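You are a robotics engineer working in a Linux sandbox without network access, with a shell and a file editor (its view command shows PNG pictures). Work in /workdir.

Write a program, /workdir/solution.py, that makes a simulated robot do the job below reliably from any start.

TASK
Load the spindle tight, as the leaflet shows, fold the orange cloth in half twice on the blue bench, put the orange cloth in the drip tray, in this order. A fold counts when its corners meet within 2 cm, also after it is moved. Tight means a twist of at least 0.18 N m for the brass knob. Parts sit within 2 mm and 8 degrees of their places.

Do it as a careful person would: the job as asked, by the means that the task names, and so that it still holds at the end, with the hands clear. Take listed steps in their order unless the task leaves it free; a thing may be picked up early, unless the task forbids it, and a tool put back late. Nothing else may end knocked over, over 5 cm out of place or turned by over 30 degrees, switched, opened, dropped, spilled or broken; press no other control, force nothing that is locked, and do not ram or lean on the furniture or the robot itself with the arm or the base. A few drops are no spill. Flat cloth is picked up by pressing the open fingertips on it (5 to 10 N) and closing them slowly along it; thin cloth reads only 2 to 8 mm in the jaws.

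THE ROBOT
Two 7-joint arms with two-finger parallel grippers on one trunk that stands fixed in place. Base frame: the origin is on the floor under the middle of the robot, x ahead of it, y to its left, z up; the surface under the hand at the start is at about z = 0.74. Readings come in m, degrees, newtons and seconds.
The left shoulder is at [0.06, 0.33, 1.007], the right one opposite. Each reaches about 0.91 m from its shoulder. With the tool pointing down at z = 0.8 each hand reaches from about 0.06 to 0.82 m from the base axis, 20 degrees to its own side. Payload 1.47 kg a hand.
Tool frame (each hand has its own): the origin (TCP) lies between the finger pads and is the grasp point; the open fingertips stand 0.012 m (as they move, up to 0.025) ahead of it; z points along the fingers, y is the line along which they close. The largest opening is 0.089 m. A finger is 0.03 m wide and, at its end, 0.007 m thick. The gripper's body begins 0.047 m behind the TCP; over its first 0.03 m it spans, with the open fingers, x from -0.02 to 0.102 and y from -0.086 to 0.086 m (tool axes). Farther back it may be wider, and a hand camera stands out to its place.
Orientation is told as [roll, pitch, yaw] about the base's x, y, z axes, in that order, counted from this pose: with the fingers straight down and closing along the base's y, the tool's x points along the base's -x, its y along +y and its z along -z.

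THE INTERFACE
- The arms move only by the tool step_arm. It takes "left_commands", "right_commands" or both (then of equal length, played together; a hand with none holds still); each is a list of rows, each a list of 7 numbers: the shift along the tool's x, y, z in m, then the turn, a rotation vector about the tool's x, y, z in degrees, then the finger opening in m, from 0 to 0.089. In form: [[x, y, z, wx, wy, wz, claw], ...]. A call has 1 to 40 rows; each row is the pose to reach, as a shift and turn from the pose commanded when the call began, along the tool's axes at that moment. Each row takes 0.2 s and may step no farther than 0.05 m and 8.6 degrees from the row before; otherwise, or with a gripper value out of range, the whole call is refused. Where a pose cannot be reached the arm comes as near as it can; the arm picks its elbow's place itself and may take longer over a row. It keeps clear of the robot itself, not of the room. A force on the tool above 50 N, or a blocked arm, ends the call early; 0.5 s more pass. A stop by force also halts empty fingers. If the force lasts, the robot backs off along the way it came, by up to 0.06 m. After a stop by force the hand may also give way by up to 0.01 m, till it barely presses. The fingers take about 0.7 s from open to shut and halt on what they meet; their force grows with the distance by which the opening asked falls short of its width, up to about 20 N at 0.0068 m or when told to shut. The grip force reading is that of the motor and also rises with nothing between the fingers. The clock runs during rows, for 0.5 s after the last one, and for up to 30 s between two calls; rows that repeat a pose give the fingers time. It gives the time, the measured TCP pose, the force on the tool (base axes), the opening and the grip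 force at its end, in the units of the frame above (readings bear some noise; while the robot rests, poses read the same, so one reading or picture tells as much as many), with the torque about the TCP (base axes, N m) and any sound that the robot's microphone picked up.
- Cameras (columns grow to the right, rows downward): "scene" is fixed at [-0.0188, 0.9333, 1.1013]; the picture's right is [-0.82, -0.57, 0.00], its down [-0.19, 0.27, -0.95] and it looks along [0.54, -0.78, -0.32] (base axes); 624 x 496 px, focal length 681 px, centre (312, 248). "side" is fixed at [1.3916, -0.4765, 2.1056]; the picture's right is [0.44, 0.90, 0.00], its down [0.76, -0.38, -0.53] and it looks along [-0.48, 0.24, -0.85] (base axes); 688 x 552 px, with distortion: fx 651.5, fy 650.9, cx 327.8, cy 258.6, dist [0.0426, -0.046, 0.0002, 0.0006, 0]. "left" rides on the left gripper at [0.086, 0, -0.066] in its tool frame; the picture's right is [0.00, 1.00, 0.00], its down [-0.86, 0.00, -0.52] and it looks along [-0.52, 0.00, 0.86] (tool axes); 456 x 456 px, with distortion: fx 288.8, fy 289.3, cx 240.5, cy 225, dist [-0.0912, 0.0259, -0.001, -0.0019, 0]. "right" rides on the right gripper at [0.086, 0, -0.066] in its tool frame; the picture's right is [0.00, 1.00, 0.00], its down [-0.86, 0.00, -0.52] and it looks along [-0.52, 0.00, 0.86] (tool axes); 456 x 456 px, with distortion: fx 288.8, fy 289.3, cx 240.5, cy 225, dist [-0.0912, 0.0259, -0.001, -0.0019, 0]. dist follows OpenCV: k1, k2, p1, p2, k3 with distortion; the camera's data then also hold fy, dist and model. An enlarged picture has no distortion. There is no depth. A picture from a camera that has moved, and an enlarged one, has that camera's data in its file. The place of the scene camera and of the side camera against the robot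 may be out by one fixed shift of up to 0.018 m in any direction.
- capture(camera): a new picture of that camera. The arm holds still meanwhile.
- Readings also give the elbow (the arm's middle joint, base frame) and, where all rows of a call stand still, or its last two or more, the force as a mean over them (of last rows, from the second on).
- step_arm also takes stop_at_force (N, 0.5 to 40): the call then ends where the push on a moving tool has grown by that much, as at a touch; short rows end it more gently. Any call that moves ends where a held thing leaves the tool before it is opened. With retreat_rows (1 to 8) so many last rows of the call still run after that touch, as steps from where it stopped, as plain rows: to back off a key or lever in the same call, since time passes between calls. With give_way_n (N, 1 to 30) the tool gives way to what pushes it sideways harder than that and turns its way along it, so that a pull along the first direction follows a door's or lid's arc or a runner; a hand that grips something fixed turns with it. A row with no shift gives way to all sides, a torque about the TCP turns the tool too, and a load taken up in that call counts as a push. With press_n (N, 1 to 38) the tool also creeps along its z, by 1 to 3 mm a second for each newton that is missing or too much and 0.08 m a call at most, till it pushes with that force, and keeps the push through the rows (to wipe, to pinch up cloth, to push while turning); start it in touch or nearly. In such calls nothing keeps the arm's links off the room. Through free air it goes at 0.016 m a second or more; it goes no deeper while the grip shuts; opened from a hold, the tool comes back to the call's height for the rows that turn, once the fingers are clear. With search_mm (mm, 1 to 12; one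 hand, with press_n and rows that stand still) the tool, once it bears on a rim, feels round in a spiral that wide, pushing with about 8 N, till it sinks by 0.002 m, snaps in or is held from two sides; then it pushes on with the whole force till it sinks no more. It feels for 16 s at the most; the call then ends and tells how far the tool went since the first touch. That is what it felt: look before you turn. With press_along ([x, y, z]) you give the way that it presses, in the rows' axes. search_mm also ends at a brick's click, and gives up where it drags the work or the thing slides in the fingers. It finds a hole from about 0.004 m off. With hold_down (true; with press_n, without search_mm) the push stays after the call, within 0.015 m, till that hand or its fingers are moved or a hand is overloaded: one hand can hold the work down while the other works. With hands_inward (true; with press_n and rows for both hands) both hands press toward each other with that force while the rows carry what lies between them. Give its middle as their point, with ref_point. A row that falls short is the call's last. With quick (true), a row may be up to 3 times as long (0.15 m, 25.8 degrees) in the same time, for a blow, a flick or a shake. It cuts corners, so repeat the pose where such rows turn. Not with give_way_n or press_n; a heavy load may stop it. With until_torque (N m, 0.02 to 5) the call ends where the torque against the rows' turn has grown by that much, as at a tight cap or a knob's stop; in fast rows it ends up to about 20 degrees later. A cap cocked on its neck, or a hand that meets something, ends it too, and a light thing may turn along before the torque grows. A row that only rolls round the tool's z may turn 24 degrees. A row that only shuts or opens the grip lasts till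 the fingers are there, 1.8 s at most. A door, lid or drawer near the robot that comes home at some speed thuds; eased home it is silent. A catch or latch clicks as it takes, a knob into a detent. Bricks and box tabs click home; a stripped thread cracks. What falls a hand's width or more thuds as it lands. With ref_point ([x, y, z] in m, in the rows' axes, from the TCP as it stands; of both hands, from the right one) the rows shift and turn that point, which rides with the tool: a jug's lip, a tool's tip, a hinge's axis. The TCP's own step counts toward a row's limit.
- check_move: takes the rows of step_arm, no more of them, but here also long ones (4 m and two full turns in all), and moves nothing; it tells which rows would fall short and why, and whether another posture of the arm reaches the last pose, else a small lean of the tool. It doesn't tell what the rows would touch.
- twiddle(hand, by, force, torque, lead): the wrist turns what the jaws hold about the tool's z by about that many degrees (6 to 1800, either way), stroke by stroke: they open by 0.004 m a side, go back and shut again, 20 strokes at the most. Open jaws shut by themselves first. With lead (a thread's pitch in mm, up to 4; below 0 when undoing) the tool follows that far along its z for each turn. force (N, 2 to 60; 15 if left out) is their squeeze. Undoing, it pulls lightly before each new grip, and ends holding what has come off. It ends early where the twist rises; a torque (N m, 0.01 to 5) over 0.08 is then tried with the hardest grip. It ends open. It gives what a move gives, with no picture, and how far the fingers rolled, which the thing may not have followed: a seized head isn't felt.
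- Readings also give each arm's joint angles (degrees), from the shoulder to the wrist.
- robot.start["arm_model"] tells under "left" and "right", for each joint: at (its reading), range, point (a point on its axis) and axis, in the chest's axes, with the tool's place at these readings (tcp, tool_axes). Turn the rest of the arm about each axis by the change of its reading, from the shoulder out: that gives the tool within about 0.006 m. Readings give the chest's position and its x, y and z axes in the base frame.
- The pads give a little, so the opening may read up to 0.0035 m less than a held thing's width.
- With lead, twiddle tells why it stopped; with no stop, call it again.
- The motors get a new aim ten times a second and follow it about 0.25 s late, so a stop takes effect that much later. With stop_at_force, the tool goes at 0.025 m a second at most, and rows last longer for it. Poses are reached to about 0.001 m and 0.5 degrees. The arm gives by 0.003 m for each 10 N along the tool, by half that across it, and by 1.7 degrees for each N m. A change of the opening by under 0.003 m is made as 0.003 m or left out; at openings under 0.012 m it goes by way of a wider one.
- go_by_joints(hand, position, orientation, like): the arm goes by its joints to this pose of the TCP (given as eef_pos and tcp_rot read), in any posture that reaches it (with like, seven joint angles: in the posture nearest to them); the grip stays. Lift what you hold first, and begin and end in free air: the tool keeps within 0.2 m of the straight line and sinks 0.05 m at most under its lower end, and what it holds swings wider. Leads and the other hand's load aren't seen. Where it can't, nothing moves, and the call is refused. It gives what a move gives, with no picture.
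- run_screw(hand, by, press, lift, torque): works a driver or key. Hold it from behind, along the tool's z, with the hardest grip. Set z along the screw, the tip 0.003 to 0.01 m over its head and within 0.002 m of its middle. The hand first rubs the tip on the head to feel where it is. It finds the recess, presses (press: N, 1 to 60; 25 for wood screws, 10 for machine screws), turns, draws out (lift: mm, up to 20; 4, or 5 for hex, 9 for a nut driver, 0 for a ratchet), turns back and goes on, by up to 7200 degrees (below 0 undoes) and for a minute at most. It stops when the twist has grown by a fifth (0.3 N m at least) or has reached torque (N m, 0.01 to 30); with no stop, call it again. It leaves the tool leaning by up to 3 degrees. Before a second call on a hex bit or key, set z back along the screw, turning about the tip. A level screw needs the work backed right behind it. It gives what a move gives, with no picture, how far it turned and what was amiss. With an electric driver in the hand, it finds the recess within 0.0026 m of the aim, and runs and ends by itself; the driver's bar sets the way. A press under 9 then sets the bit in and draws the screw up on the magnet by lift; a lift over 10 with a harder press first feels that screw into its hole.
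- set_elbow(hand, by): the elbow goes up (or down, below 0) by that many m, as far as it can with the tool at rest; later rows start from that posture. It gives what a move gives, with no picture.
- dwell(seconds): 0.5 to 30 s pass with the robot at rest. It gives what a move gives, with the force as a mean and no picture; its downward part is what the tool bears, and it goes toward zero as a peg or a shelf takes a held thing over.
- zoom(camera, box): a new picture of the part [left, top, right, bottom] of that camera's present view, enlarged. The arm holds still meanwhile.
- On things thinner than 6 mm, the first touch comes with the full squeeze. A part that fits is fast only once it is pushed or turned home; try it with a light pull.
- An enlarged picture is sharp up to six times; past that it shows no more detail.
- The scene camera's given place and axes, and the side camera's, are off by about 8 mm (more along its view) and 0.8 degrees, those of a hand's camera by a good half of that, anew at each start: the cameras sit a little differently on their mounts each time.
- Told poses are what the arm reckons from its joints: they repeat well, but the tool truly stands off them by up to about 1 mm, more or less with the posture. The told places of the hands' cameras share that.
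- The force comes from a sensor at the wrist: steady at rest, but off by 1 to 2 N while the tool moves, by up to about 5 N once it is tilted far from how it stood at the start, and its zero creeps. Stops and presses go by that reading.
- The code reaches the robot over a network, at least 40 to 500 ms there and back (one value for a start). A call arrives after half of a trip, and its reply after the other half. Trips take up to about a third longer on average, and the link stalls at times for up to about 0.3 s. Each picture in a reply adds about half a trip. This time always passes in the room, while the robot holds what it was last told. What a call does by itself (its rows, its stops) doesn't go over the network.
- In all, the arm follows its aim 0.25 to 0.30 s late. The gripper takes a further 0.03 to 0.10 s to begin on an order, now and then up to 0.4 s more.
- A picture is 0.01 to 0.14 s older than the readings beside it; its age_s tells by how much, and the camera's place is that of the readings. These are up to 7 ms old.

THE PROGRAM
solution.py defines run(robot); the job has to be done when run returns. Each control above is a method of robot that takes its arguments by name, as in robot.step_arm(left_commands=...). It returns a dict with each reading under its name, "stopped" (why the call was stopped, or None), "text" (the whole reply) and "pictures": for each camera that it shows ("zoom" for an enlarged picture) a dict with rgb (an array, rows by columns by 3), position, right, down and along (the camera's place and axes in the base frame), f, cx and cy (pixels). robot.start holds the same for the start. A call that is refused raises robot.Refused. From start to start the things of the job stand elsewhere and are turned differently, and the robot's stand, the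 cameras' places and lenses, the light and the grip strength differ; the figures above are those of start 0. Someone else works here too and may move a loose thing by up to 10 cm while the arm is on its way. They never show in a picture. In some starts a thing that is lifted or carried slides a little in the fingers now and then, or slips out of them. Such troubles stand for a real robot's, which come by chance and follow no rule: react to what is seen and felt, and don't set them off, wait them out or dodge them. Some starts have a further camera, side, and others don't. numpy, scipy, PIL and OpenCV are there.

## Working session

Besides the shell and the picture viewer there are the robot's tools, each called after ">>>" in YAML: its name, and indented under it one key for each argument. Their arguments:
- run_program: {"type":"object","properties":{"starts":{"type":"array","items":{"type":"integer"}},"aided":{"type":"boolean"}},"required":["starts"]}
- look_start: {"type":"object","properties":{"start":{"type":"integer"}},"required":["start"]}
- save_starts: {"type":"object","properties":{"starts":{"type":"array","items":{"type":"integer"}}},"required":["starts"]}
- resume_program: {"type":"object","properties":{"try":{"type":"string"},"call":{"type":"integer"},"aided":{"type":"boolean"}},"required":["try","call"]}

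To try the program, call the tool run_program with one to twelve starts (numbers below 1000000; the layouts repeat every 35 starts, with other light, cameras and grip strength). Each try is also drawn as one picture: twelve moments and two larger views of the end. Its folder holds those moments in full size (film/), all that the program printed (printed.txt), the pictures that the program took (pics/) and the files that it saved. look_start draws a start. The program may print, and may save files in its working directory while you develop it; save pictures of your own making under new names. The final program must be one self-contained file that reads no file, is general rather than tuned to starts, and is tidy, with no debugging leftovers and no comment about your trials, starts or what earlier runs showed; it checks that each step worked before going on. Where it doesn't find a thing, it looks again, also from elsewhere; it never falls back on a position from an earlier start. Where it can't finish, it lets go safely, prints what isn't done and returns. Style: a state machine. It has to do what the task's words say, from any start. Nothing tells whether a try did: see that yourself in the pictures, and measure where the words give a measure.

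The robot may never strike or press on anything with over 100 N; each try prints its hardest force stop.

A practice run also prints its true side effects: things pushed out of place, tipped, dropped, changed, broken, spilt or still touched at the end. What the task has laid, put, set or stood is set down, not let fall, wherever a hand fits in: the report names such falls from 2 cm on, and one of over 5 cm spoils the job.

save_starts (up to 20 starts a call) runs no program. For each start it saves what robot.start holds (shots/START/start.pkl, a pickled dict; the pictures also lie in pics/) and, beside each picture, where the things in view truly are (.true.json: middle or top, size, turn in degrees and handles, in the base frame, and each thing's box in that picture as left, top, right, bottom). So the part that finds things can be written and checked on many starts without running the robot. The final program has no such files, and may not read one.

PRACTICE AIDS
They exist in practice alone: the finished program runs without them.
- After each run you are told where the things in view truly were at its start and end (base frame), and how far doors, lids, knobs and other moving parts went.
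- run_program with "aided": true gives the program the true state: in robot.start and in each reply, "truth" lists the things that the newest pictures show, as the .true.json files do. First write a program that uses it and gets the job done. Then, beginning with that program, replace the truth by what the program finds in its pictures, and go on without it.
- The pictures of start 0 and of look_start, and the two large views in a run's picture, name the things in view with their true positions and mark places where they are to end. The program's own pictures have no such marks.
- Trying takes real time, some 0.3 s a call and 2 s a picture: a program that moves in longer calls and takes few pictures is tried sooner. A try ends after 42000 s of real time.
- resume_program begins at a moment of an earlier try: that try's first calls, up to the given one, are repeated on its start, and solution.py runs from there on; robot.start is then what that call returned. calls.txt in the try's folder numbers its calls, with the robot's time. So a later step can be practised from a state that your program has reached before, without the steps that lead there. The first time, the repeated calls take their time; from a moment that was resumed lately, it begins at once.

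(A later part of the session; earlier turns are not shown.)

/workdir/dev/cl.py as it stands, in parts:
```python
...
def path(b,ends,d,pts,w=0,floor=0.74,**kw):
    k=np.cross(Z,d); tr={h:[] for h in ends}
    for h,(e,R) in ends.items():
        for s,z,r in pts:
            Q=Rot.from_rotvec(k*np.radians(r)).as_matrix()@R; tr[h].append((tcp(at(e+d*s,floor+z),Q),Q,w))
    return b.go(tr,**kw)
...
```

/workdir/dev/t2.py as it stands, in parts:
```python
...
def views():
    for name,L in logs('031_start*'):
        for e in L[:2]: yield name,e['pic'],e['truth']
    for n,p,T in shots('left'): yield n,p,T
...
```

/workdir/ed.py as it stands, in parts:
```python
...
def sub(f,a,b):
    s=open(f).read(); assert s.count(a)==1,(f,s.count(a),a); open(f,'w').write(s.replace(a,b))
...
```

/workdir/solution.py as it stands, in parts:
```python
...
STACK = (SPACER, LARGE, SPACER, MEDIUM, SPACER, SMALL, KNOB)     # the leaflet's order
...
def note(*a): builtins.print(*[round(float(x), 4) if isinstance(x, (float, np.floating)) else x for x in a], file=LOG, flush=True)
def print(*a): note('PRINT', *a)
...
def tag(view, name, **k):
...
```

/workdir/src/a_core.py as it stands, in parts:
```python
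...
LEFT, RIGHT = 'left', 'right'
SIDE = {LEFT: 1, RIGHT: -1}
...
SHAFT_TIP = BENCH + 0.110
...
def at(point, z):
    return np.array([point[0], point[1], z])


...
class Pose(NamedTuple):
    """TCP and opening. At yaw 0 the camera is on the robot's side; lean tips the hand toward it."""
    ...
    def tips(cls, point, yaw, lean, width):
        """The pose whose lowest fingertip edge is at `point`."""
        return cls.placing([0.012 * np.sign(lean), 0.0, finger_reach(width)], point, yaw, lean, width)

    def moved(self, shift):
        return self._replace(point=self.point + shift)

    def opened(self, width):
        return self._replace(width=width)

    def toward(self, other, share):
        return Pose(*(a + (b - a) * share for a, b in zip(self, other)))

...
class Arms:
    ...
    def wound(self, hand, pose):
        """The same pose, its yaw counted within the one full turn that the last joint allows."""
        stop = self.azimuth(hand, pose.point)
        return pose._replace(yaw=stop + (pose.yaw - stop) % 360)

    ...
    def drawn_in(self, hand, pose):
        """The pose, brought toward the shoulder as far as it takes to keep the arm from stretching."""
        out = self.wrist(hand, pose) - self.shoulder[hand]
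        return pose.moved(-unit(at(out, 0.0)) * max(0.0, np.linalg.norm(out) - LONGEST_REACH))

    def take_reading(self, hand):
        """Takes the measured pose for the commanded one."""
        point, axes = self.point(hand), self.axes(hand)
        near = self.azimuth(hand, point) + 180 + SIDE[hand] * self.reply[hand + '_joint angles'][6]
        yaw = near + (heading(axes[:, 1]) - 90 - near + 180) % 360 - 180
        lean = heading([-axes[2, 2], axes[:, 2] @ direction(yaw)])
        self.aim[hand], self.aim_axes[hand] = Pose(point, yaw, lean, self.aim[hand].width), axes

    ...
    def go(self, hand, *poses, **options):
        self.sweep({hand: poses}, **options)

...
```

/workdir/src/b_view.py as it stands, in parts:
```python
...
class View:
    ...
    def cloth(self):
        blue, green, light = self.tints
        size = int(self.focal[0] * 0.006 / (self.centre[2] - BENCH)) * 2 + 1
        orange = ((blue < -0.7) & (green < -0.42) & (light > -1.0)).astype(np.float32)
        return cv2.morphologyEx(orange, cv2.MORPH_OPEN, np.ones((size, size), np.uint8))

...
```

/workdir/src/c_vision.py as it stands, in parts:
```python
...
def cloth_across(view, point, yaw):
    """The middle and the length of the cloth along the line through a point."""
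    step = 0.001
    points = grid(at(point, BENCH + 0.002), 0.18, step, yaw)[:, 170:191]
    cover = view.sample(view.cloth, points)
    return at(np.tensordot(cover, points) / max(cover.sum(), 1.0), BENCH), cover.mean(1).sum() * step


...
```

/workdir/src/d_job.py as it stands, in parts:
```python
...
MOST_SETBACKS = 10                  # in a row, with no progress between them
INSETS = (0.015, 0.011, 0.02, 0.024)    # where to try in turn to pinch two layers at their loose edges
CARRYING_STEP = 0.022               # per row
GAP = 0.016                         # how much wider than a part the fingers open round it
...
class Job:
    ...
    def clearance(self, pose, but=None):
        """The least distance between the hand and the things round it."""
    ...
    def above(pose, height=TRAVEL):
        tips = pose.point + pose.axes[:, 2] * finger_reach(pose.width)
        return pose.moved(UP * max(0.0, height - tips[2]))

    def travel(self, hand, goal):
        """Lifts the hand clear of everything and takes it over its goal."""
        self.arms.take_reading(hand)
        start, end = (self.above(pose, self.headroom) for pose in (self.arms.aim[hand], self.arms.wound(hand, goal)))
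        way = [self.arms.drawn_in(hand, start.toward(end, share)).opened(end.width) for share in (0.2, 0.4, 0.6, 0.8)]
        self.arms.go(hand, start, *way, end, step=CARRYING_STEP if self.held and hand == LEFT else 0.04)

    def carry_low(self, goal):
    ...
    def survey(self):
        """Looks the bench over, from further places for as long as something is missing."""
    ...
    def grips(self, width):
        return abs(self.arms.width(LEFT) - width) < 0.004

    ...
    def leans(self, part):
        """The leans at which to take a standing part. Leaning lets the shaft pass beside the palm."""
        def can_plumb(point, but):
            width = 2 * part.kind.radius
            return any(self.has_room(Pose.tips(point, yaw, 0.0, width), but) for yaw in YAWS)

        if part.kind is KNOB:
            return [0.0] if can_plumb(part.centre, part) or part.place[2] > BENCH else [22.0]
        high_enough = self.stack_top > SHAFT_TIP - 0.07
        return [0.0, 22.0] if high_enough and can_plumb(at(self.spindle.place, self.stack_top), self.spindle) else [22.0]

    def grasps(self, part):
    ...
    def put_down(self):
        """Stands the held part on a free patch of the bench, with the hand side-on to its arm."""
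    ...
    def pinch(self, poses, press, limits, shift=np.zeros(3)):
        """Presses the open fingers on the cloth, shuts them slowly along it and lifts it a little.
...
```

```bash
cd /workdir && sed -n 371,730p src/d_job.py; cat src/z_dev.py
```

```text
            raise Trouble('the fingers met something')
        arms.grip(LEFT, width - 0.008 if kind is not KNOB else width - 0.012)
        if self.grips(width):
            foot, lean = part.place, grasp.lean
            if not (part.stands or makeshift):
                foot, lean = part.centre + direction(grasp.yaw) * kind.height / 2, RAISING_LEAN
            self.held = Hold(kind, width, arms.axes(LEFT).T @ (foot - arms.point(LEFT)) * [1, 0, 1],
                             lean, part.stands and not (kind is KNOB and lean))
        return bool(self.held)

    def lift_off(self):
        self.arms.go(LEFT, self.above(self.arms.aim[LEFT], self.headroom), step=CARRYING_STEP)
        self.check_hold()
        return self.hold_base if self.held.kind is KNOB else self.thread

    def carrying(self, place, height, yaw=None):
        """The pose that has the held part's foot at this height over a place."""
        aim = self.arms.aim[LEFT]
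        return Pose.placing(self.held.foot, at(place, height), aim.yaw if yaw is None else yaw,
                            self.held.lean, aim.width)

    def put_down(self):
        """Stands the held part on a free patch of the bench, with the hand side-on to its arm."""
        def is_free(place):
            patch = grid(place, 0.045, 0.005)
            vacated = np.linalg.norm(patch - self.foot(), axis=2) < 0.04
            return any(np.maximum(view.sample(view.bench, patch), vacated).mean() > 0.97 for view in views)

        arms, poses, views, self.views = self.arms, [], self.views, []
        turn = 90 if arms.turn(LEFT, arms.aim[LEFT]) < 180 else 270
        for place in grid(np.array([0.56, 0.18, BENCH]), 0.24, 0.02).reshape(-1, 3):
            pose = self.carrying(place, BENCH, arms.azimuth(LEFT, place) + turn)
            if (0.34 < np.linalg.norm((place - arms.shoulder[LEFT])[:2]) < 0.62
                    and np.linalg.norm(place - self.spindle.place) > 0.11
                    and self.stack_distance(arms.wrist(LEFT, pose)[None]) > 0.1 and is_free(place)):
                poses.append(pose)
        pose = self.choose(poses, room=0.025)
        self.carry_low(pose)
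        arms.go(LEFT, pose.moved(UP * 0.025), step=0.025, hold=1)
        if not arms.move(LEFT, pose.moved(-UP * 0.012), stop_at_force=2.5):
            raise Trouble('the part did not touch down')
        self.check_hold()
        arms.grip(LEFT, self.held.width + 0.02)
        self.held = None
        return self.recover

    def line_up(self, yaw):
        """Brings the held part just over the tip of the shaft."""
        self.travel(LEFT, self.carrying(self.spindle.place, SHAFT_TIP, yaw))
        self.arms.settle(LEFT, self.carrying(self.spindle.place, SHAFT_TIP + 0.015))
        self.spot(self.spindle)

    def lower_to(self, height):
        """Lowers the held part straight down; tells whether it touched something."""
        touched = self.arms.move(LEFT, self.arms.aim[LEFT].moved(UP * (height - self.foot()[2])),
                                 stop_at_force=3.5)
        self.check_hold()
        return bool(touched)

    def feel_for_hole(self):
        aim = self.arms.aim[LEFT]
        self.arms.move(LEFT, aim, hold=3, press_n=5, search_mm=4, press_along=(aim.axes.T @ -UP).tolist())
        self.check_hold()

    def slide_down_shaft(self):
        self.arms.settle(LEFT, self.carrying(self.spindle.place, SHAFT_TIP + 0.005))
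        height = np.inf
        for _ in range(6):
            if not self.lower_to(self.stack_top - 0.008):
                raise Trouble('the part found no seat')
            if self.foot()[2] < self.stack_top + 0.009:
                return
            if self.foot()[2] > height - 0.002:
                self.feel_for_hole()
            height = self.foot()[2]
        raise Trouble('the part does not go down the shaft')

    def thread(self):
        seat = self.choose([self.carrying(self.spindle.place, self.stack_top, yaw)
                            for yaw in YAWS], but=self.spindle)
        self.line_up(seat.yaw)
        self.slide_down_shaft()
        return self.release

    def release(self):
        """Leaves the part on its seat and checks that the spindle stands there."""
        arms, seat = self.arms, at(self.foot(), BENCH)
        arms.grip(LEFT, self.held.width + 0.012)
        self.held, self.loaded, self.spindle.place = None, self.loaded + 1, seat.copy()
        arms.go(LEFT, self.above(arms.aim[LEFT]), step=0.025)
        self.spot(self.spindle, 0.03)
        if np.linalg.norm(self.spindle.place - seat) > 0.008:
            self.loaded -= 1
            raise Trouble('the part stands beside the shaft')
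        return self.fetch

    def feel_stack(self):
        """A part that is missing from the bench may have fallen onto the shaft."""
        arms, kind = self.arms, STACK[self.loaded]
        part = Thing(kind, self.spindle.place)
        part.place[2] = SHAFT_TIP - 0.002 if kind is KNOB else self.stack_top
        grasp = self.choose(self.grasps(part), but=self.spindle)
        self.travel(LEFT, grasp)
        self.spot(self.spindle)
        if self.seize(part, grasp.moved(at(self.spindle.place - part.place, 0.0))):
            return self.release if kind is not KNOB else self.lift_off
        self.free_hands()
        return self.fetch

    def hold_base(self):
        """The right hand's fingertips press on the foot of the spindle, either side of the stack."""
        arms = self.arms
        azimuth = arms.azimuth(RIGHT, self.spindle.place)
        self.travel(LEFT, self.choose([Pose.tips(at(self.spindle.place, TRAVEL), azimuth + turn, 0.0,
                                                 arms.aim[LEFT].width) for turn in (150, 180, 210)]))
        self.spot(self.spindle)
        ahead = direction(azimuth)
        hold = Pose.placing([-0.015, 0.0, finger_reach(0.054)],
                            at(self.spindle.place, BENCH + DISC.height) - ahead * 0.016,
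                            azimuth + 180, HOLDING_LEAN, 0.054)
        self.come_in_low(hold)
        arms.settle(RIGHT, hold.moved(UP * 0.008 - ahead * 0.07))
        self.spot(self.spindle, 0.003)
        if arms.move(RIGHT, hold.moved(UP * 0.008), stop_at_force=4):
            raise Trouble('the right hand met the stack')
        if not arms.touch_down(RIGHT, hold):
            raise Trouble('the right hand missed the foot of the spindle')
        arms.move(RIGHT, arms.aim[RIGHT], hold=8, press_n=20, hold_down=True,
                  press_along=(hold.axes.T @ -UP).tolist())
        if arms.lift_force(RIGHT) < 12:
            raise Trouble('the right hand does not hold the spindle down')
        return self.start_knob if self.held else self.screw_down

    def resists_pull(self, free):
        """Whether the knob stays on the shaft under a light pull."""
        arms, start, height = self.arms, self.arms.aim[LEFT], self.foot()[2]
        for rise in np.arange(0.003, 0.012, 0.002):
            arms.move(LEFT, start.moved(UP * rise), hold=2)
            self.check_hold()
            if self.foot()[2] > height + 0.003:
                return False
            if arms.lift_force(LEFT) < free - 3.5:
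                arms.move(LEFT, start.moved(UP * 0.001))
                return True
        return False

    def start_knob(self):
        arms = self.arms
        for attempt in range(3):
            self.line_up(arms.azimuth(RIGHT, self.spindle.place) + 180)
            wound_up = arms.azimuth(LEFT, self.spindle.place) + 340
            for height in (0.015, 0.005):
                arms.settle(LEFT, self.carrying(self.spindle.place, SHAFT_TIP + height, wound_up))
            free = arms.lift_force(LEFT)
            if not self.lower_to(SHAFT_TIP - 0.01):
                raise Trouble('the knob missed the shaft')
            if attempt:
                self.feel_for_hole()
            for _ in range(2):
                arms.move(LEFT, arms.aim[LEFT]._replace(yaw=arms.aim[LEFT].yaw - 150), press_n=4)
                self.check_hold()
            if self.resists_pull(free):
                self.spindle.place = at(self.foot(), BENCH)
                self.held, self.loaded = None, len(STACK)
                arms.grip(LEFT, 0.04)
                return self.screw_down
        raise Trouble('the knob does not take the thread')

    def twiddle(self, angle, torque, force):
        """Turns the knob in; tells whether the twist rose to `torque`."""
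        arms, place = self.arms, self.spindle.place
        arms.go(LEFT, Pose.placing([0.0, 0.0, finger_reach(2 * KNOB.radius)], at(place, SHAFT_TIP + 0.006),
                                   arms.azimuth(LEFT, place) + 280, 0.0, 0.04))
        reply = arms.call('twiddle', hand=LEFT, by=angle, torque=torque, force=force, lead=THREAD_PITCH_MM)
        arms.take_reading(LEFT)
        return 'rose to the torque' in (reply['stopped'] or '')

    def screw_down(self):
        arms = self.arms
        if not (any(self.twiddle(1000, 0.1, 15) for _ in range(4))
                and any(self.twiddle(120, 0.21, 60) for _ in range(2))):
            raise Trouble('the knob does not come tight')
        self.twiddle(120, 0.3, 60)
        top = Pose.tips(at(self.spindle.place, self.stack_top), arms.aim[LEFT].yaw, 0.0, 0.006)
        arms.go(LEFT, top.opened(0.04).moved(UP * 0.018), top.moved(UP * 0.012), hold=3)
        if not arms.touch_down(LEFT, top):
            raise Trouble('the knob is stuck short of the stack')
        note('knob top', arms.point(LEFT)[2] - top.point[2])
        self.tight = True
        arms.go(LEFT, self.above(arms.aim[LEFT], TRAVEL + 0.03))
        self.leave_low()
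        self.spot(self.spindle)
        return self.inspect_cloth

    # ----- folding the cloth -----

    def inspect_cloth(self):
        """Looks at the cloth and tells from its outline how far the folding has got."""
        stages = (((1, 1), self.fold_once), ((0.5, 1), self.fold_again), ((0.5, 0.5), self.stow))
        for lean in (-CAMERA_TILT, -22.0, -12.0):
            near = self.cloth.middle
            view = self.overlook(LEFT, near - 0.05 * direction(self.arms.azimuth(LEFT, near)), lean)
            cloth = find_cloth(view, near, 0.002 * 2 ** self.folds)
            tag(view, 'cloth', cloth=cloth and tuple(cloth))
            if cloth:
                self.cloth, self.views = cloth, [view]
                for folds, (shares, step) in enumerate(stages):
                    if cloth.measures(*shares) and np.linalg.norm(cloth.middle - near) < 0.08:
                        self.folds = folds
                        return step
        raise Trouble('the cloth does not lie squarely')

    def pinch(self, poses, press, limits, shift=np.zeros(3)):
        """Presses the open fingers on the cloth, shuts them slowly along it and lifts it a little.

        With one pleat of all the layers between its fingers, a hand's opening reads within its `limits`.
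        """
        arms = self.arms
        for hand in sorted(poses):
            self.travel(hand, poses[hand])
        for hand, pose in poses.items():
            arms.settle(hand, pose.moved(UP * 0.03))
            margin = (0.006 if hand == LEFT else 0.015) + 0.003 * self.setbacks
            if cloth_has_moved(self.views[0], self.eyes.look(hand), margin, 0.014 * self.folds):
                raise Trouble('the cloth is not where it was')
        if arms.play({hand: [pose.moved(UP * 0.012)] for hand, pose in poses.items()}, stop_at_force=6):
            raise Trouble('the fingers met something')
        arms.play({hand: [arms.aim[hand]] for hand in poses}, hold=6, press_n=press)
        shut = {hand: arms.aim[hand].moved(shift).opened(0.0) for hand in poses}
        if arms.play({hand: [shut[hand]] for hand in poses}, ramp=12, hold=2, press_n=press):
            arms.play({hand: [shut[hand]] for hand in poses}, hold=2)
        for _ in range(3):
            if not arms.play({hand: [shut[hand].moved(UP * 0.019)] for hand in poses}, step=0.02, hold=2):
                break
        for hand in poses:
            arms.take_reading(hand)
        note('pinch', [arms.width(hand) for hand in poses])
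        if not all(least < arms.width(hand) < most for hand, (least, most) in zip(poses, limits)):
            arms.play({hand: [shut[hand].moved(UP * 0.003)] for hand in poses}, step=0.01)
            arms.play({hand: [arms.aim[hand]] for hand in poses}, hold=3, press_n=press)
            arms.play({hand: [arms.aim[hand].moved(-shift).opened(pose.width)] for hand, pose in poses.items()},
                      ramp=8, hold=2, press_n=press)
            raise Trouble('the fingers did not catch all the layers of the cloth')

    def drape(self, grips, way, stations, width=0.0, **options):
        """Takes the hands through (distance along `way`, height) stations, counted from `grips`."""
        self.arms.sweep({hand: [pose.moved(way * far + UP * high).opened(width) for far, high in stations]
                         for hand, pose in grips.items()}, **options)

    def fold_once(self):
        """Lifts the cloth by its middle line, so that it hangs double, and lays it down that way."""
        arms, cloth = self.arms, self.cloth
        grips = {}
        for hand, side in SIDE.items():
            middle, length = cloth_across(self.views[0], cloth.middle + cloth.left * side * (cloth.width / 2 - 0.018),
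                                          cloth.yaw)
            if abs(length - CLOTH_SIDE) > 0.015:
                raise Trouble('an edge of the cloth is hidden or rucked')
            grips[hand] = arms.wound(hand, Pose.tips(middle - cloth.ahead * 0.0015, cloth.yaw + 90 * side, 0.0, 0.04))
        self.pinch(grips, 7, [(0.0012, 0.009)] * 2)
        way, crease = -cloth.ahead, np.clip(cloth.middle[0] - 0.41, 0.03, 0.13)
        grips = {hand: grips[hand].moved(way * crease + cloth.left * side * 0.003) for hand, side in SIDE.items()}
        self.drape(grips, way, [(-crease, 0.153)], step=0.02)
        self.drape(grips, way, [(-0.178, 0.155)], step=0.02, hold=2)
        self.drape(grips, way, [(-0.035, 0.017), (0.0, 0.005)], step=0.015)
        self.drape(grips, way, [(0.01, 0.005), (0.03, 0.008)], width=0.02, ramp=3)
        arms.sweep({hand: [self.above(arms.aim[hand].opened(0.03))] for hand in grips})
        self.travel(RIGHT, self.park(RIGHT))
        self.cloth = cloth._replace(middle=cloth.middle + way * (crease - 0.05))
        return self.inspect_cloth

    def fold_again(self):
        """The same across the strip. The far hand pinches at the open edge to catch both layers."""
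        def feasibility(plan):
            poses = [(hand, pose.moved(way * far + UP * high)) for hand, pose in plan[0].items()
                     for far, high in ((0.0, 0.0), (plan[1] - 0.14, 0.16), (plan[1] + 0.075, 0.15))]
            return sum(arms.reaches(hand, pose) and self.clearance(pose) > 0.01 for hand, pose in poses)

        arms, cloth, way = self.arms, self.cloth, -self.cloth.left
        edge = cloth.middle + cloth.ahead * cloth.length / 2 + cloth.left * 0.002
        poses = (Pose.tips(edge - cloth.ahead * 0.147, cloth.yaw, 18.0, 0.04),
                 Pose.tips(edge - cloth.ahead * INSETS[self.setbacks % len(INSETS)], cloth.yaw + 180, 0.0, 0.04))
        roles = [{hand: arms.wound(hand, pose) for hand, pose in zip(hands, poses)}
                 for hands in ((LEFT, RIGHT), (RIGHT, LEFT))]
        grips, shift = max(product(roles, (0.0, 0.03, 0.06)), key=feasibility)
        note('plan', list(grips), shift, feasibility((grips, shift)))
        self.pinch(grips, 9, [(0.0028, 0.009), (0.0038 if self.setbacks < 3 else 0.003, 0.007)])
        self.drape(grips, way, [(0.0, 0.157)], step=0.02)
        grips = {hand: pose.moved(way * shift) for hand, pose in grips.items()}
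        self.drape(grips, way, [(-0.14, 0.157)], step=0.02, hold=3)
        self.drape(grips, way, [(-0.12, 0.132), (-0.066, 0.117), (-0.006, 0.057), (0.035, 0.012)], step=0.012)
        self.drape(grips, way, [(0.035, 0.012)], width=0.022, hold=1)
        self.drape(grips, way, [(0.065, 0.022), (0.065, 0.13)], width=0.022, step=0.015, hold=1)
        self.travel(RIGHT, self.park(RIGHT))
        self.cloth = cloth._replace(middle=cloth.middle + way * (shift - 0.025))
        return self.inspect_cloth

    def see_tray(self):
        near = np.array([0.5, -0.42, BENCH])
        for lean in (-CAMERA_TILT, -22.0, -12.0):
            view = self.overlook(RIGHT, near - [0.04, 0.0, 0.0], lean)
            tray = find_tray(view, near)
            tag(view, 'tray', tray=tray)
            if tray and np.linalg.norm(tray[0] - near) < 0.12:
                return tray
            near = tray[0] if tray else near
        raise Trouble('the drip tray is nowhere to be seen')

    def stow(self):
        """Draws the folded cloth by its crease over the tray's rim."""
        arms, cloth = self.arms, self.cloth
        self.travel(LEFT, self.park(LEFT))
        centre, turn = self.see_tray()
        left, yaw = cloth.left, cloth.yaw + 180
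        start = cloth.middle - left * (cloth.width / 2 - 0.027)
        self.pinch({RIGHT: arms.wound(RIGHT, Pose.tips(start - left * 0.02, yaw, 0.0, 0.04))}, 4, [(0.0038, 0.009)],
                   left * 0.02)
        way = direction(turn - 90)
        end = centre + way * 0.05
        pull = 0.4 * np.linalg.norm(end - start)
        knots = np.array([start, start - left * pull * 0.5, end - way * pull * 1.3, end])
        path = []
        for t in np.linspace(0, 1, 12):
            point = np.array([(1 - t) ** 3, 3 * (1 - t) ** 2 * t, 3 * (1 - t) * t * t, t ** 3]) @ knots
            path.append(arms.wound(RIGHT, Pose.tips(at(point, BENCH + min(0.048, 0.024 + t * 0.6)),
                                                    yaw + (turn + 180 - yaw) * min(1, 1.5 * t), 0.0, 0.0)))
        arms.go(RIGHT, *path, step=0.015)
        down = Pose.tips(at(end + way * 0.01, BENCH + 0.018), path[-1].yaw, 0.0, 0.0)
        arms.go(RIGHT, down, step=0.01)
        arms.grip(RIGHT, 0.03)
        arms.go(RIGHT, down.opened(0.03).moved(way * 0.02 + UP * 0.02))
        self.cloth = cloth._replace(middle=centre)
        return self.inspect_tray

    def inspect_tray(self):
        near = self.cloth.middle
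        view = self.overlook(RIGHT, near - 0.04 * direction(self.arms.azimuth(RIGHT, near)))
        tray, cloth = find_tray(view, near), find_cloth(view, near, 0.012)
        tag(view, 'cloth', cloth=cloth and tuple(cloth), tray=tray)
        if not (tray and cloth):
            raise Trouble('the cloth is not to be seen in the tray')
        self.cloth = cloth
        corners = np.array([cloth.middle + cloth.ahead * cloth.length * a + cloth.left * cloth.width * b
                            for a, b in product((-0.5, 0.5), repeat=2)])
        sides = np.array([direction(tray[1]), direction(tray[1] + 90)])
        note('in tray', np.abs((corners - tray[0]) @ sides.T).max())
        if np.abs((corners - tray[0]) @ sides.T).max() > TRAY_SIDE / 2:
            raise Trouble('the cloth hangs over the rim of the tray')
        self.stowed = True
        if not cloth.measures(0.5, 0.5, 0.014):
            self.folds = 0
            return self.give_up
        print('The spindle is loaded tight and the folded cloth lies in the drip tray.')
        return None


def run(robot):
    Job(robot).run()


import pickle, traceback, builtins
np.set_printoptions(precision=4, suppress=True, linewidth=200)
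LOG = open('dbg.txt', 'w'); TRACE = open('trace.txt', 'w'); PICS = []; STATE = {}
NAMES = {'dipping spindle': DISC, 'white spacer': SPACER, 'large stator': LARGE, 'medium stator': MEDIUM, 'small stator': SMALL, 'brass knob': KNOB}
def note(*a): builtins.print(*[round(float(x), 4) if isinstance(x, (float, np.floating)) else x for x in a], file=LOG, flush=True)
def print(*a): note('PRINT', *a)
def mm(x): return np.round(np.asarray(x, float) * 1000, 1).tolist()
def tag(view, name, **k):
    view.picture['log'].update(tag=name, **k); T = view.picture.get('truth') or []
    if name == 'cloth' and k['cloth']:
        c = Cloth(*k['cloth']); s = f'cloth {np.round(c.middle[:2], 3)} yaw {c.yaw:.0f} size {mm([c.length, c.width])}'
        for t in T:
            if t['name'] == 'orange cloth':
                C = (np.array(t['own_corners']) - c.middle) @ np.array([c.ahead, c.left]).T; D = np.linalg.norm(np.array(t['own_corners'])[:, None] - np.array(t['own_corners']), axis=2)
                s += f' own {np.round(C * 1000).astype(int).tolist()} near {np.sort(D, 1)[:, 1].max() * 1000:.0f} far {D.max() * 1000:.0f}'
        note(s)
    if k.get('tray'):
        for t in T:
            if t['name'] == 'drip tray' and 'centre' in t: note('tray', np.round(k['tray'][0][:2], 3), k['tray'][1], 'err', mm((k['tray'][0] - t['centre'])[:2]), round((k['tray'][1] - t['yaw'] + 45) % 90 - 45))
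class Spy:
    def __init__(s, robot): s.r = robot; s.start = robot.start; s.Refused = robot.Refused; s.n = 0; s.last = robot.start
    def __getattr__(s, name):
        def call(**k):
            try: r = getattr(s.r, name)(**k)
            except s.Refused as e: note('REFUSED', name, str(e)[:300]); raise
            s.n += 1
            if 'left_eef_pos' in r:
                s.last = r
                for h in ('left', 'right'):
                    if h + '_commands' in k or k.get('hand') == h: builtins.print(s.n, r['time_s'], name, h[0], len(k.get(h + '_commands', [])), {a: b for a, b in k.items() if a in ('press_n', 'stop_at_force', 'search_mm')} or '', r[h + '_eef_pos'], r[h + '_tcp_rot'], r[h + '_wrist_force'], r[h + '_gripper_width'], r[h + '_grip_force'], [round(x) for x in r[h + '_joint angles']], (r['stopped'] or '')[:40], file=TRACE, flush=True)
            if r.get('stopped') and 'as much as was asked' not in r['stopped'] and name != 'twiddle': note('  !', s.n, r['stopped'][:120])
            if name == 'twiddle': note('  twiddle', k['by'], k['torque'], r.get('fingers rolled'), (r['stopped'] or '')[-28:], round(r['left_joint angles'][6]))
            for x in r['text'].split('\n'):
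                if x.startswith('sound') or 'heard' in x or 'microphone' in x: note('  sound', s.n, x[:100])
            if 'search_mm' in k: note('  search', s.n, [x for x in r['text'].split('\n') if not x.startswith(('left_', 'right_', 'time_s', 'chest')) and 'joints allow' not in x])
            if name in ('capture', 'zoom'):
                p = r['pictures'][k['camera'] if name == 'capture' else 'zoom']; p['truth'] = r.get('truth')
                e = dict(n=s.n, cam=k['camera'], kind_of=name, box=k.get('box'), state=STATE.get('state'), fix=STATE['job'].eyes.fix[k['camera']].copy() if k['camera'] in (LEFT, RIGHT) else None, pic={a: b for a, b in p.items() if a not in ('rgb', 'truth')}, png=cv2.imencode('.png', p['rgb'])[1], truth=r.get('truth'),
                         read={a: b for a, b in s.last.items() if a.startswith(('left', 'right'))}); PICS.append(e); p['log'] = e
            return r
        return call
def nearest(T, kind, place): return min((t for t in T or [] if NAMES.get(t['name']) is kind), key=lambda t: np.linalg.norm((t['centre'] - place)[:2]), default=None)
def traced(f):
    def g(self):
        STATE['state'] = f.__name__; note(f'[{self.arms.robot.n}]', f.__name__, self.arms.reply['time_s']); r = f(self)
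        if f.__name__ == 'calibrate': x = self.eyes.fix[LEFT]; note('fix', mm(x[:3]), np.round(np.degrees(x[3:]), 2))
        if f.__name__ == 'survey':
            T = [t for v in self.views for t in v.picture['truth'] or []]; E = [(th, nearest(T, th.kind, th.place)) for th in self.loose + [self.spindle]]
            note('seen', len(self.views), 'views', len(self.loose), 'missing', [k.name for k in self.missing()], 'maxerr', max([round(1000 * np.linalg.norm((th.place - t['centre'])[:2])) for th, t in E if t] + [0]), [(th.kind.name, np.round(th.place[:2], 3), np.round(th.axis, 2), t and t['tilt']) for th, t in E if not th.stands or t and 10 < t['tilt'] < 170] or '')
        return r
    g.__name__ = f.__name__; return g
for _n in ('wake recover give_up survey calibrate fetch put_down feel_stack thread hold_base start_knob screw_down inspect_cloth fold_once fold_again stow inspect_tray spread').split():
    if hasattr(Job, _n): setattr(Job, _n, traced(getattr(Job, _n)))
_spot, _identify, _slide = Job.spot, identify, Job.slide_down_shaft
def spot(self, thing, reach=0.012):
    guess = thing.place.copy(); n = len(PICS)
    try: return _spot(self, thing, reach)
    finally:
        e = PICS[-1]; e.update(tag='locate', kind=thing.kind.name, guess=guess, found=thing.place.copy(), axis=thing.axis); t = nearest(e['truth'], thing.kind, guess)
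        if t and self.calibrated:
            err = (thing.place - t['centre'])[:2]; STATE.setdefault('errs', []).append(np.linalg.norm(err))
            if np.linalg.norm(err) > 0.002: note('  spot err', e['n'], thing.kind.name, mm(err))
        if self.held and e['truth']:
            t = min((t for t in e['truth'] if NAMES.get(t['name']) is self.held.kind and t['centre'][2] > 0.85), key=lambda t: np.linalg.norm(t['centre'] - self.foot()), default=None)
            if t:
                err = np.array(t['centre']) - UP * self.held.kind.height / 2 - self.foot()
                if np.linalg.norm(err) > 0.0025 or t['tilt'] > 2: note('  held err', mm(err), t['tilt'])
Job.spot = spot
def identify(view, guess):
    r = _identify(view, guess); view.picture['log'].update(tag='identify', guess=guess, kind=r and r.kind.name); return r
def slide(self):
    _slide(self); STATE.setdefault('seats', []).append(self.foot()[2] - self.stack_top)
Job.slide_down_shaft = slide
def run(robot):
    spy = Spy(robot); job = STATE['job'] = Job(spy)
    try: (START(job) if 'START' in globals() else job.run())
    except Exception:
        note('\n'.join(x for x in traceback.format_exc().split('\n') if x.strip(' ~^'))[-400:])
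    note('seats', mm(STATE.get('seats', [])), 'spot errs', mm(np.percentile(STATE.get('errs', [0]), [50, 100])), 'time', job.arms.reply['time_s'], 'pics', len(PICS))
    pickle.dump(PICS, open('log.pkl', 'wb'))
```

```bash
cd /workdir && cat ed.py; awk 'length > 112 {print FILENAME": "FNR": "length": "$0}' src/a_core.py src/b_view.py src/c_vision.py src/d_job.py; cat mall; ls; python3 -c "import pyflakes" 
```

```text
A,B,C,D,Z=('/workdir/src/%s.py'%n for n in ('a_core','b_view','c_vision','d_job','z_dev'))
def sub(f,a,b):
    s=open(f).read(); assert s.count(a)==1,(f,s.count(a),a); open(f,'w').write(s.replace(a,b))
def between(f,a,b,new):
    s=open(f).read(); i=s.index(a); j=s.index(b,i) if b else len(s); open(f,'w').write(s[:i]+new+s[j:])
src/d_job.py: 64: 114:         for step in (self.free_hands, lambda: self.held and self.survey(), lambda: self.held and self.put_down()):
src/d_job.py: 133: 117:         start, end = (self.above(pose, self.headroom) for pose in (self.arms.aim[hand], self.arms.wound(hand, goal)))
src/d_job.py: 134: 118:         way = [self.arms.drawn_in(hand, start.toward(end, share)).opened(end.width) for share in (0.2, 0.4, 0.6, 0.8)]
src/d_job.py: 140: 113:             return min(0.012, *(self.clearance(way[0].toward(way[1], share)) for share in np.linspace(0, 1, 16)))
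src/d_job.py: 309: 121:         return [0.0, 22.0] if high_enough and can_plumb(at(self.spindle.place, self.stack_top), self.spindle) else [22.0]
src/d_job.py: 625: 118:             middle, length = cloth_across(self.views[0], cloth.middle + cloth.left * side * (cloth.width / 2 - 0.018),
src/d_job.py: 629: 118:             grips[hand] = arms.wound(hand, Pose.tips(middle - cloth.ahead * 0.0015, cloth.yaw + 90 * side, 0.0, 0.04))
src/d_job.py: 632: 114:         grips = {hand: grips[hand].moved(way * crease + cloth.left * side * 0.003) for hand, side in SIDE.items()}
src/d_job.py: 652: 113:                  Pose.tips(edge - cloth.ahead * INSETS[self.setbacks % len(INSETS)], cloth.yaw + 180, 0.0, 0.04))
src/d_job.py: 686: 116:         self.pinch({RIGHT: arms.wound(RIGHT, Pose.tips(start - left * 0.02, yaw, 0.0, 0.04))}, 4, [(0.0038, 0.009)],
#!/bin/bash
# mall [events]: the mock on all layouts
cd /workdir; export OMP_NUM_THREADS=1 OPENBLAS_NUM_THREADS=1
one() { n=$1; shift; MOCKDIR=/tmp/mock$n python3 dev/mock.py $n "$@" >/tmp/mock_$n.out 2>&1; echo "$n $(grep -c put_down /tmp/mock$n/dbg.txt)p $(grep '^plan' /tmp/mock$n/dbg.txt | tail -1 | sed "s/plan \['\(.\)[^]]*\]/\1/") $(grep 'PRINT\|rror\|Traceback' /tmp/mock$n/dbg.txt | sed 's/PRINT The spindle is loaded.*/OK/; s/PRINT //' | uniq -c | sed 's/^ *1 //; s/^ *//' | tr '\n' ';' | cut -c1-200)"; }
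export -f one; seq 0 34 | xargs -P2 -I{} bash -c "one {} $*" | sort -n | tr '\n' '|'
__pycache__
bld
dbgs
dev
dump.py
dump.txt
dump2.py
ed.py
l2
l3
last
lc
lf
lg
ls1
m_scene.png
mall
mk
mk2
mk3
mont.py
montn.py
pics
rep
runs
shots
show.py
solution.py
src
start0
tr
v.png
v1.png
varTraceback (most recent call last):
  File "<string>", line 1, in <module>
    import pyflakes
ModuleNotFoundError: No module named 'pyflakes'
```

```bash
cd /workdir && cp -r src /tmp/src_before_tidy && cat > /tmp/tidy.py <<'EOF'
import sys; sys.path.insert(0,'/workdir')
from ed import *
sub(D,'''        for step in (self.free_hands, lambda: self.held and self.survey(), lambda: self.held and self.put_down()):
            try:
                step()
            except Trouble as trouble:
                print(f'letting go: {trouble}')
''','''        """Lifts the hands clear, stands a held part on the bench and tells what is left to do."""
        for step in (self.free_hands, self.survey, self.put_down):
            try:
                step()
            except (Trouble, ValueError) as trouble:
                print(f'letting go: {trouble}')
            if not self.held:
                break
''')
sub(D,'''        self.arms.take_reading(hand)
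        start, end = (self.above(pose, self.headroom) for pose in (self.arms.aim[hand], self.arms.wound(hand, goal)))
        way = [self.arms.drawn_in(hand, start.toward(end, share)).opened(end.width) for share in (0.2, 0.4, 0.6, 0.8)]
        self.arms.go(hand, start, *way, end, step=CARRYING_STEP if self.held and hand == LEFT else 0.04)
''','''        arms = self.arms
        arms.take_reading(hand)
        start, end = (self.above(pose, self.headroom) for pose in (arms.aim[hand], arms.wound(hand, goal)))
        way = [arms.drawn_in(hand, start.toward(end, share)).opened(end.width)
               for share in (0.2, 0.4, 0.6, 0.8)]
        arms.go(hand, start, *way, end, step=CARRYING_STEP if self.held and hand == LEFT else 0.04)
''')
sub(D,'''            return min(0.012, *(self.clearance(way[0].toward(way[1], share)) for share in np.linspace(0, 1, 16)))
''','''            start, end = way
            return min(0.012, *(self.clearance(start.toward(end, share)) for share in np.linspace(0, 1, 16)))
''')
sub(D,'''        high_enough = self.stack_top > SHAFT_TIP - 0.07
        return [0.0, 22.0] if high_enough and can_plumb(at(self.spindle.place, self.stack_top), self.spindle) else [22.0]
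''','''        seat = at(self.spindle.place, self.stack_top)
        return [0.0, 22.0] if seat[2] > SHAFT_TIP - 0.07 and can_plumb(seat, self.spindle) else [22.0]
''')
sub(D,'''            middle, length = cloth_across(self.views[0], cloth.middle + cloth.left * side * (cloth.width / 2 - 0.018),
                                          cloth.yaw)
''','''            near_edge = cloth.middle + cloth.left * side * (cloth.width / 2 - 0.018)
            middle, length = cloth_across(self.views[0], near_edge, cloth.yaw)
''')
sub(D,'''            grips[hand] = arms.wound(hand, Pose.tips(middle - cloth.ahead * 0.0015, cloth.yaw + 90 * side, 0.0, 0.04))
''','''            pose = Pose.tips(middle - cloth.ahead * 0.0015, cloth.yaw + 90 * side, 0.0, 0.04)
            grips[hand] = arms.wound(hand, pose)
''')
sub(D,'''        grips = {hand: grips[hand].moved(way * crease + cloth.left * side * 0.003) for hand, side in SIDE.items()}
''','''        grips = {hand: pose.moved(way * crease + cloth.left * SIDE[hand] * 0.003)
                 for hand, pose in grips.items()}
''')
sub(D,'''        poses = (Pose.tips(edge - cloth.ahead * 0.147, cloth.yaw, 18.0, 0.04),
                 Pose.tips(edge - cloth.ahead * INSETS[self.setbacks % len(INSETS)], cloth.yaw + 180, 0.0, 0.04))
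''','''        inset = INSETS[self.setbacks % len(INSETS)]
        poses = (Pose.tips(edge - cloth.ahead * 0.147, cloth.yaw, 18.0, 0.04),
                 Pose.tips(edge - cloth.ahead * inset, cloth.yaw + 180, 0.0, 0.04))
''')
sub(D,'''        self.pinch({RIGHT: arms.wound(RIGHT, Pose.tips(start - left * 0.02, yaw, 0.0, 0.04))}, 4, [(0.0038, 0.009)],
                   left * 0.02)
''','''        grip = arms.wound(RIGHT, Pose.tips(start - left * 0.02, yaw, 0.0, 0.04))
        self.pinch({RIGHT: grip}, 4, [(0.0038, 0.009)], left * 0.02)
''')
sub(D,'''INSETS = (0.015, 0.011, 0.02, 0.024)    # where to try in turn to pinch two layers at their loose edges
''','''INSETS = (0.015, 0.011, 0.02, 0.024)    # from the loose edges: where two layers are pinched, in turn
''')
EOF
python3 /tmp/tidy.py
cat > fin <<'EOF'
#!/bin/bash
# fin: the final solution.py, without the logging lines
cd /workdir; cat src/a_core.py src/b_view.py src/c_vision.py src/d_job.py | grep -v '^ *\(note\|tag\)(' > solution.py
python3 -m py_compile solution.py && grep -n 'note(\|tag(' solution.py; md5sum solution.py; wc -l solution.py
EOF
chmod +x fin; ./fin
cat > /tmp/unused.py <<'EOF'
import ast,collections,builtins
src=open('/workdir/solution.py').read(); t=ast.parse(src)
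loads=collections.Counter()
for n in ast.walk(t):
    if isinstance(n,ast.Name) and isinstance(n.ctx,ast.Load): loads[n.id]+=1
    if isinstance(n,ast.Attribute) and isinstance(n.ctx,ast.Load): loads[n.attr]+=1
defs=set()
for n in ast.walk(t):
    if isinstance(n,(ast.FunctionDef,ast.ClassDef)): defs.add(n.name)
    if isinstance(n,ast.Name) and isinstance(n.ctx,ast.Store): defs.add(n.id)
    if isinstance(n,ast.Attribute) and isinstance(n.ctx,ast.Store): defs.add(n.attr)
    if isinstance(n,ast.arg): defs.add(n.arg)
    if isinstance(n,ast.alias): defs.add((n.asname or n.name).split('.')[0])
    if isinstance(n,ast.ExceptHandler) and n.name: defs.add(n.name)
print('unused',[d for d in defs if not loads[d]])
print('undefined',{n.id for n in ast.walk(t) if isinstance(n,ast.Name) and n.id not in defs and not hasattr(builtins,n.id)})
for f in ast.walk(t):
    if isinstance(f,ast.FunctionDef):
        st={n.id for n in ast.walk(f) if isinstance(n,ast.Name) and isinstance(n.ctx,ast.Store)}|{a.arg for a in f.args.args}
        ld={n.id for n in ast.walk(f) if isinstance(n,ast.Name) and isinstance(n.ctx,ast.Load)}
        if st-ld-{'_','self'}: print(f.name,st-ld)
print(max(map(len,src.split('\n'))))
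EOF
python3 /tmp/unused.py; cat mk2; grep -n "solution\|src/" dev/mock.py | head
```

```text
650dc9a07abfb975deab82ebbe45f78d  solution.py
1456 solution.py
unused ['__init__', '_']
undefined set()
feel_stack {'arms'}
112
#!/bin/bash
# mk2 START events...: runs the mock and prints the log compactly
cd /workdir; python3 dev/mock.py "$@" | tail -1; awk '/^\[/{printf "%s ",substr($2,1,7);next}/twiddle|pinch/{next}{print substr($0,1,220)}' /tmp/mock/dbg.txt
5:G={'__name__':'solution'}; exec(compile(open('/workdir/solution.py').read(),'/workdir/solution.py','exec'),G)
```

```bash
cd /workdir && python3 - <<'EOF'
from ed import *
sub(D,'''        """A part that is missing from the bench may have fallen onto the shaft."""
        arms, kind = self.arms, STACK[self.loaded]
''','''        """A part that is missing from the bench may have fallen onto the shaft."""
        kind = STACK[self.loaded]
''')
EOF
./bld a_core b_view c_vision d_job z_dev && ./mall; echo; ./fin; python3 /tmp/unused.py; cp solution.py /tmp/final_v1.py
```

```text
0 0p l 0.0 6 OK;|1 0p l 0.0 6 OK;|2 0p l 0.0 6 OK;|3 0p l 0.0 6 OK;|4 0p l 0.0 6 OK;|5 0p l 0.0 6 OK;|6 0p l 0.0 6 OK;|7 0p l 0.0 6 OK;|8 0p l 0.0 6 OK;|9 0p l 0.0 6 OK;|10 0p l 0.0 6 OK;|11 0p l 0.0 6 OK;|12 0p l 0.0 6 OK;|13 0p l 0.0 6 OK;|14 0p l 0.0 6 OK;|15 0p l 0.0 6 OK;|16 0p l 0.0 6 OK;|17 0p l 0.0 6 OK;|18 0p l 0.0 6 OK;|19 0p l 0.0 6 OK;|20 0p l 0.0 6 OK;|21 0p l 0.0 6 OK;|22 0p l 0.0 6 OK;|23 0p l 0.0 6 OK;|24 0p l 0.0 6 OK;|25 1p l 0.0 6 OK;|26 0p l 0.0 6 OK;|27 0p l 0.0 6 OK;|28 1p l 0.0 6 OK;|29 0p l 0.0 6 OK;|30 0p l 0.0 6 OK;|31 0p l 0.0 6 OK;|32 0p l 0.0 6 OK;|33 0p l 0.0 6 OK;|34 0p l 0.0 6 OK;|
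bd11b255a06f35729aa91545228b7919  solution.py
1456 solution.py
unused ['__init__', '_']
undefined set()
112
```

```bash
cd /workdir && md5sum solution.py /tmp/final_v1.py && grep -c 'note(\|tag(' solution.py; ls runs | tail -3
```

```text
bd11b255a06f35729aa91545228b7919  solution.py
bd11b255a06f35729aa91545228b7919  /tmp/final_v1.py
0
062_start84
062_start86
062_start87
```

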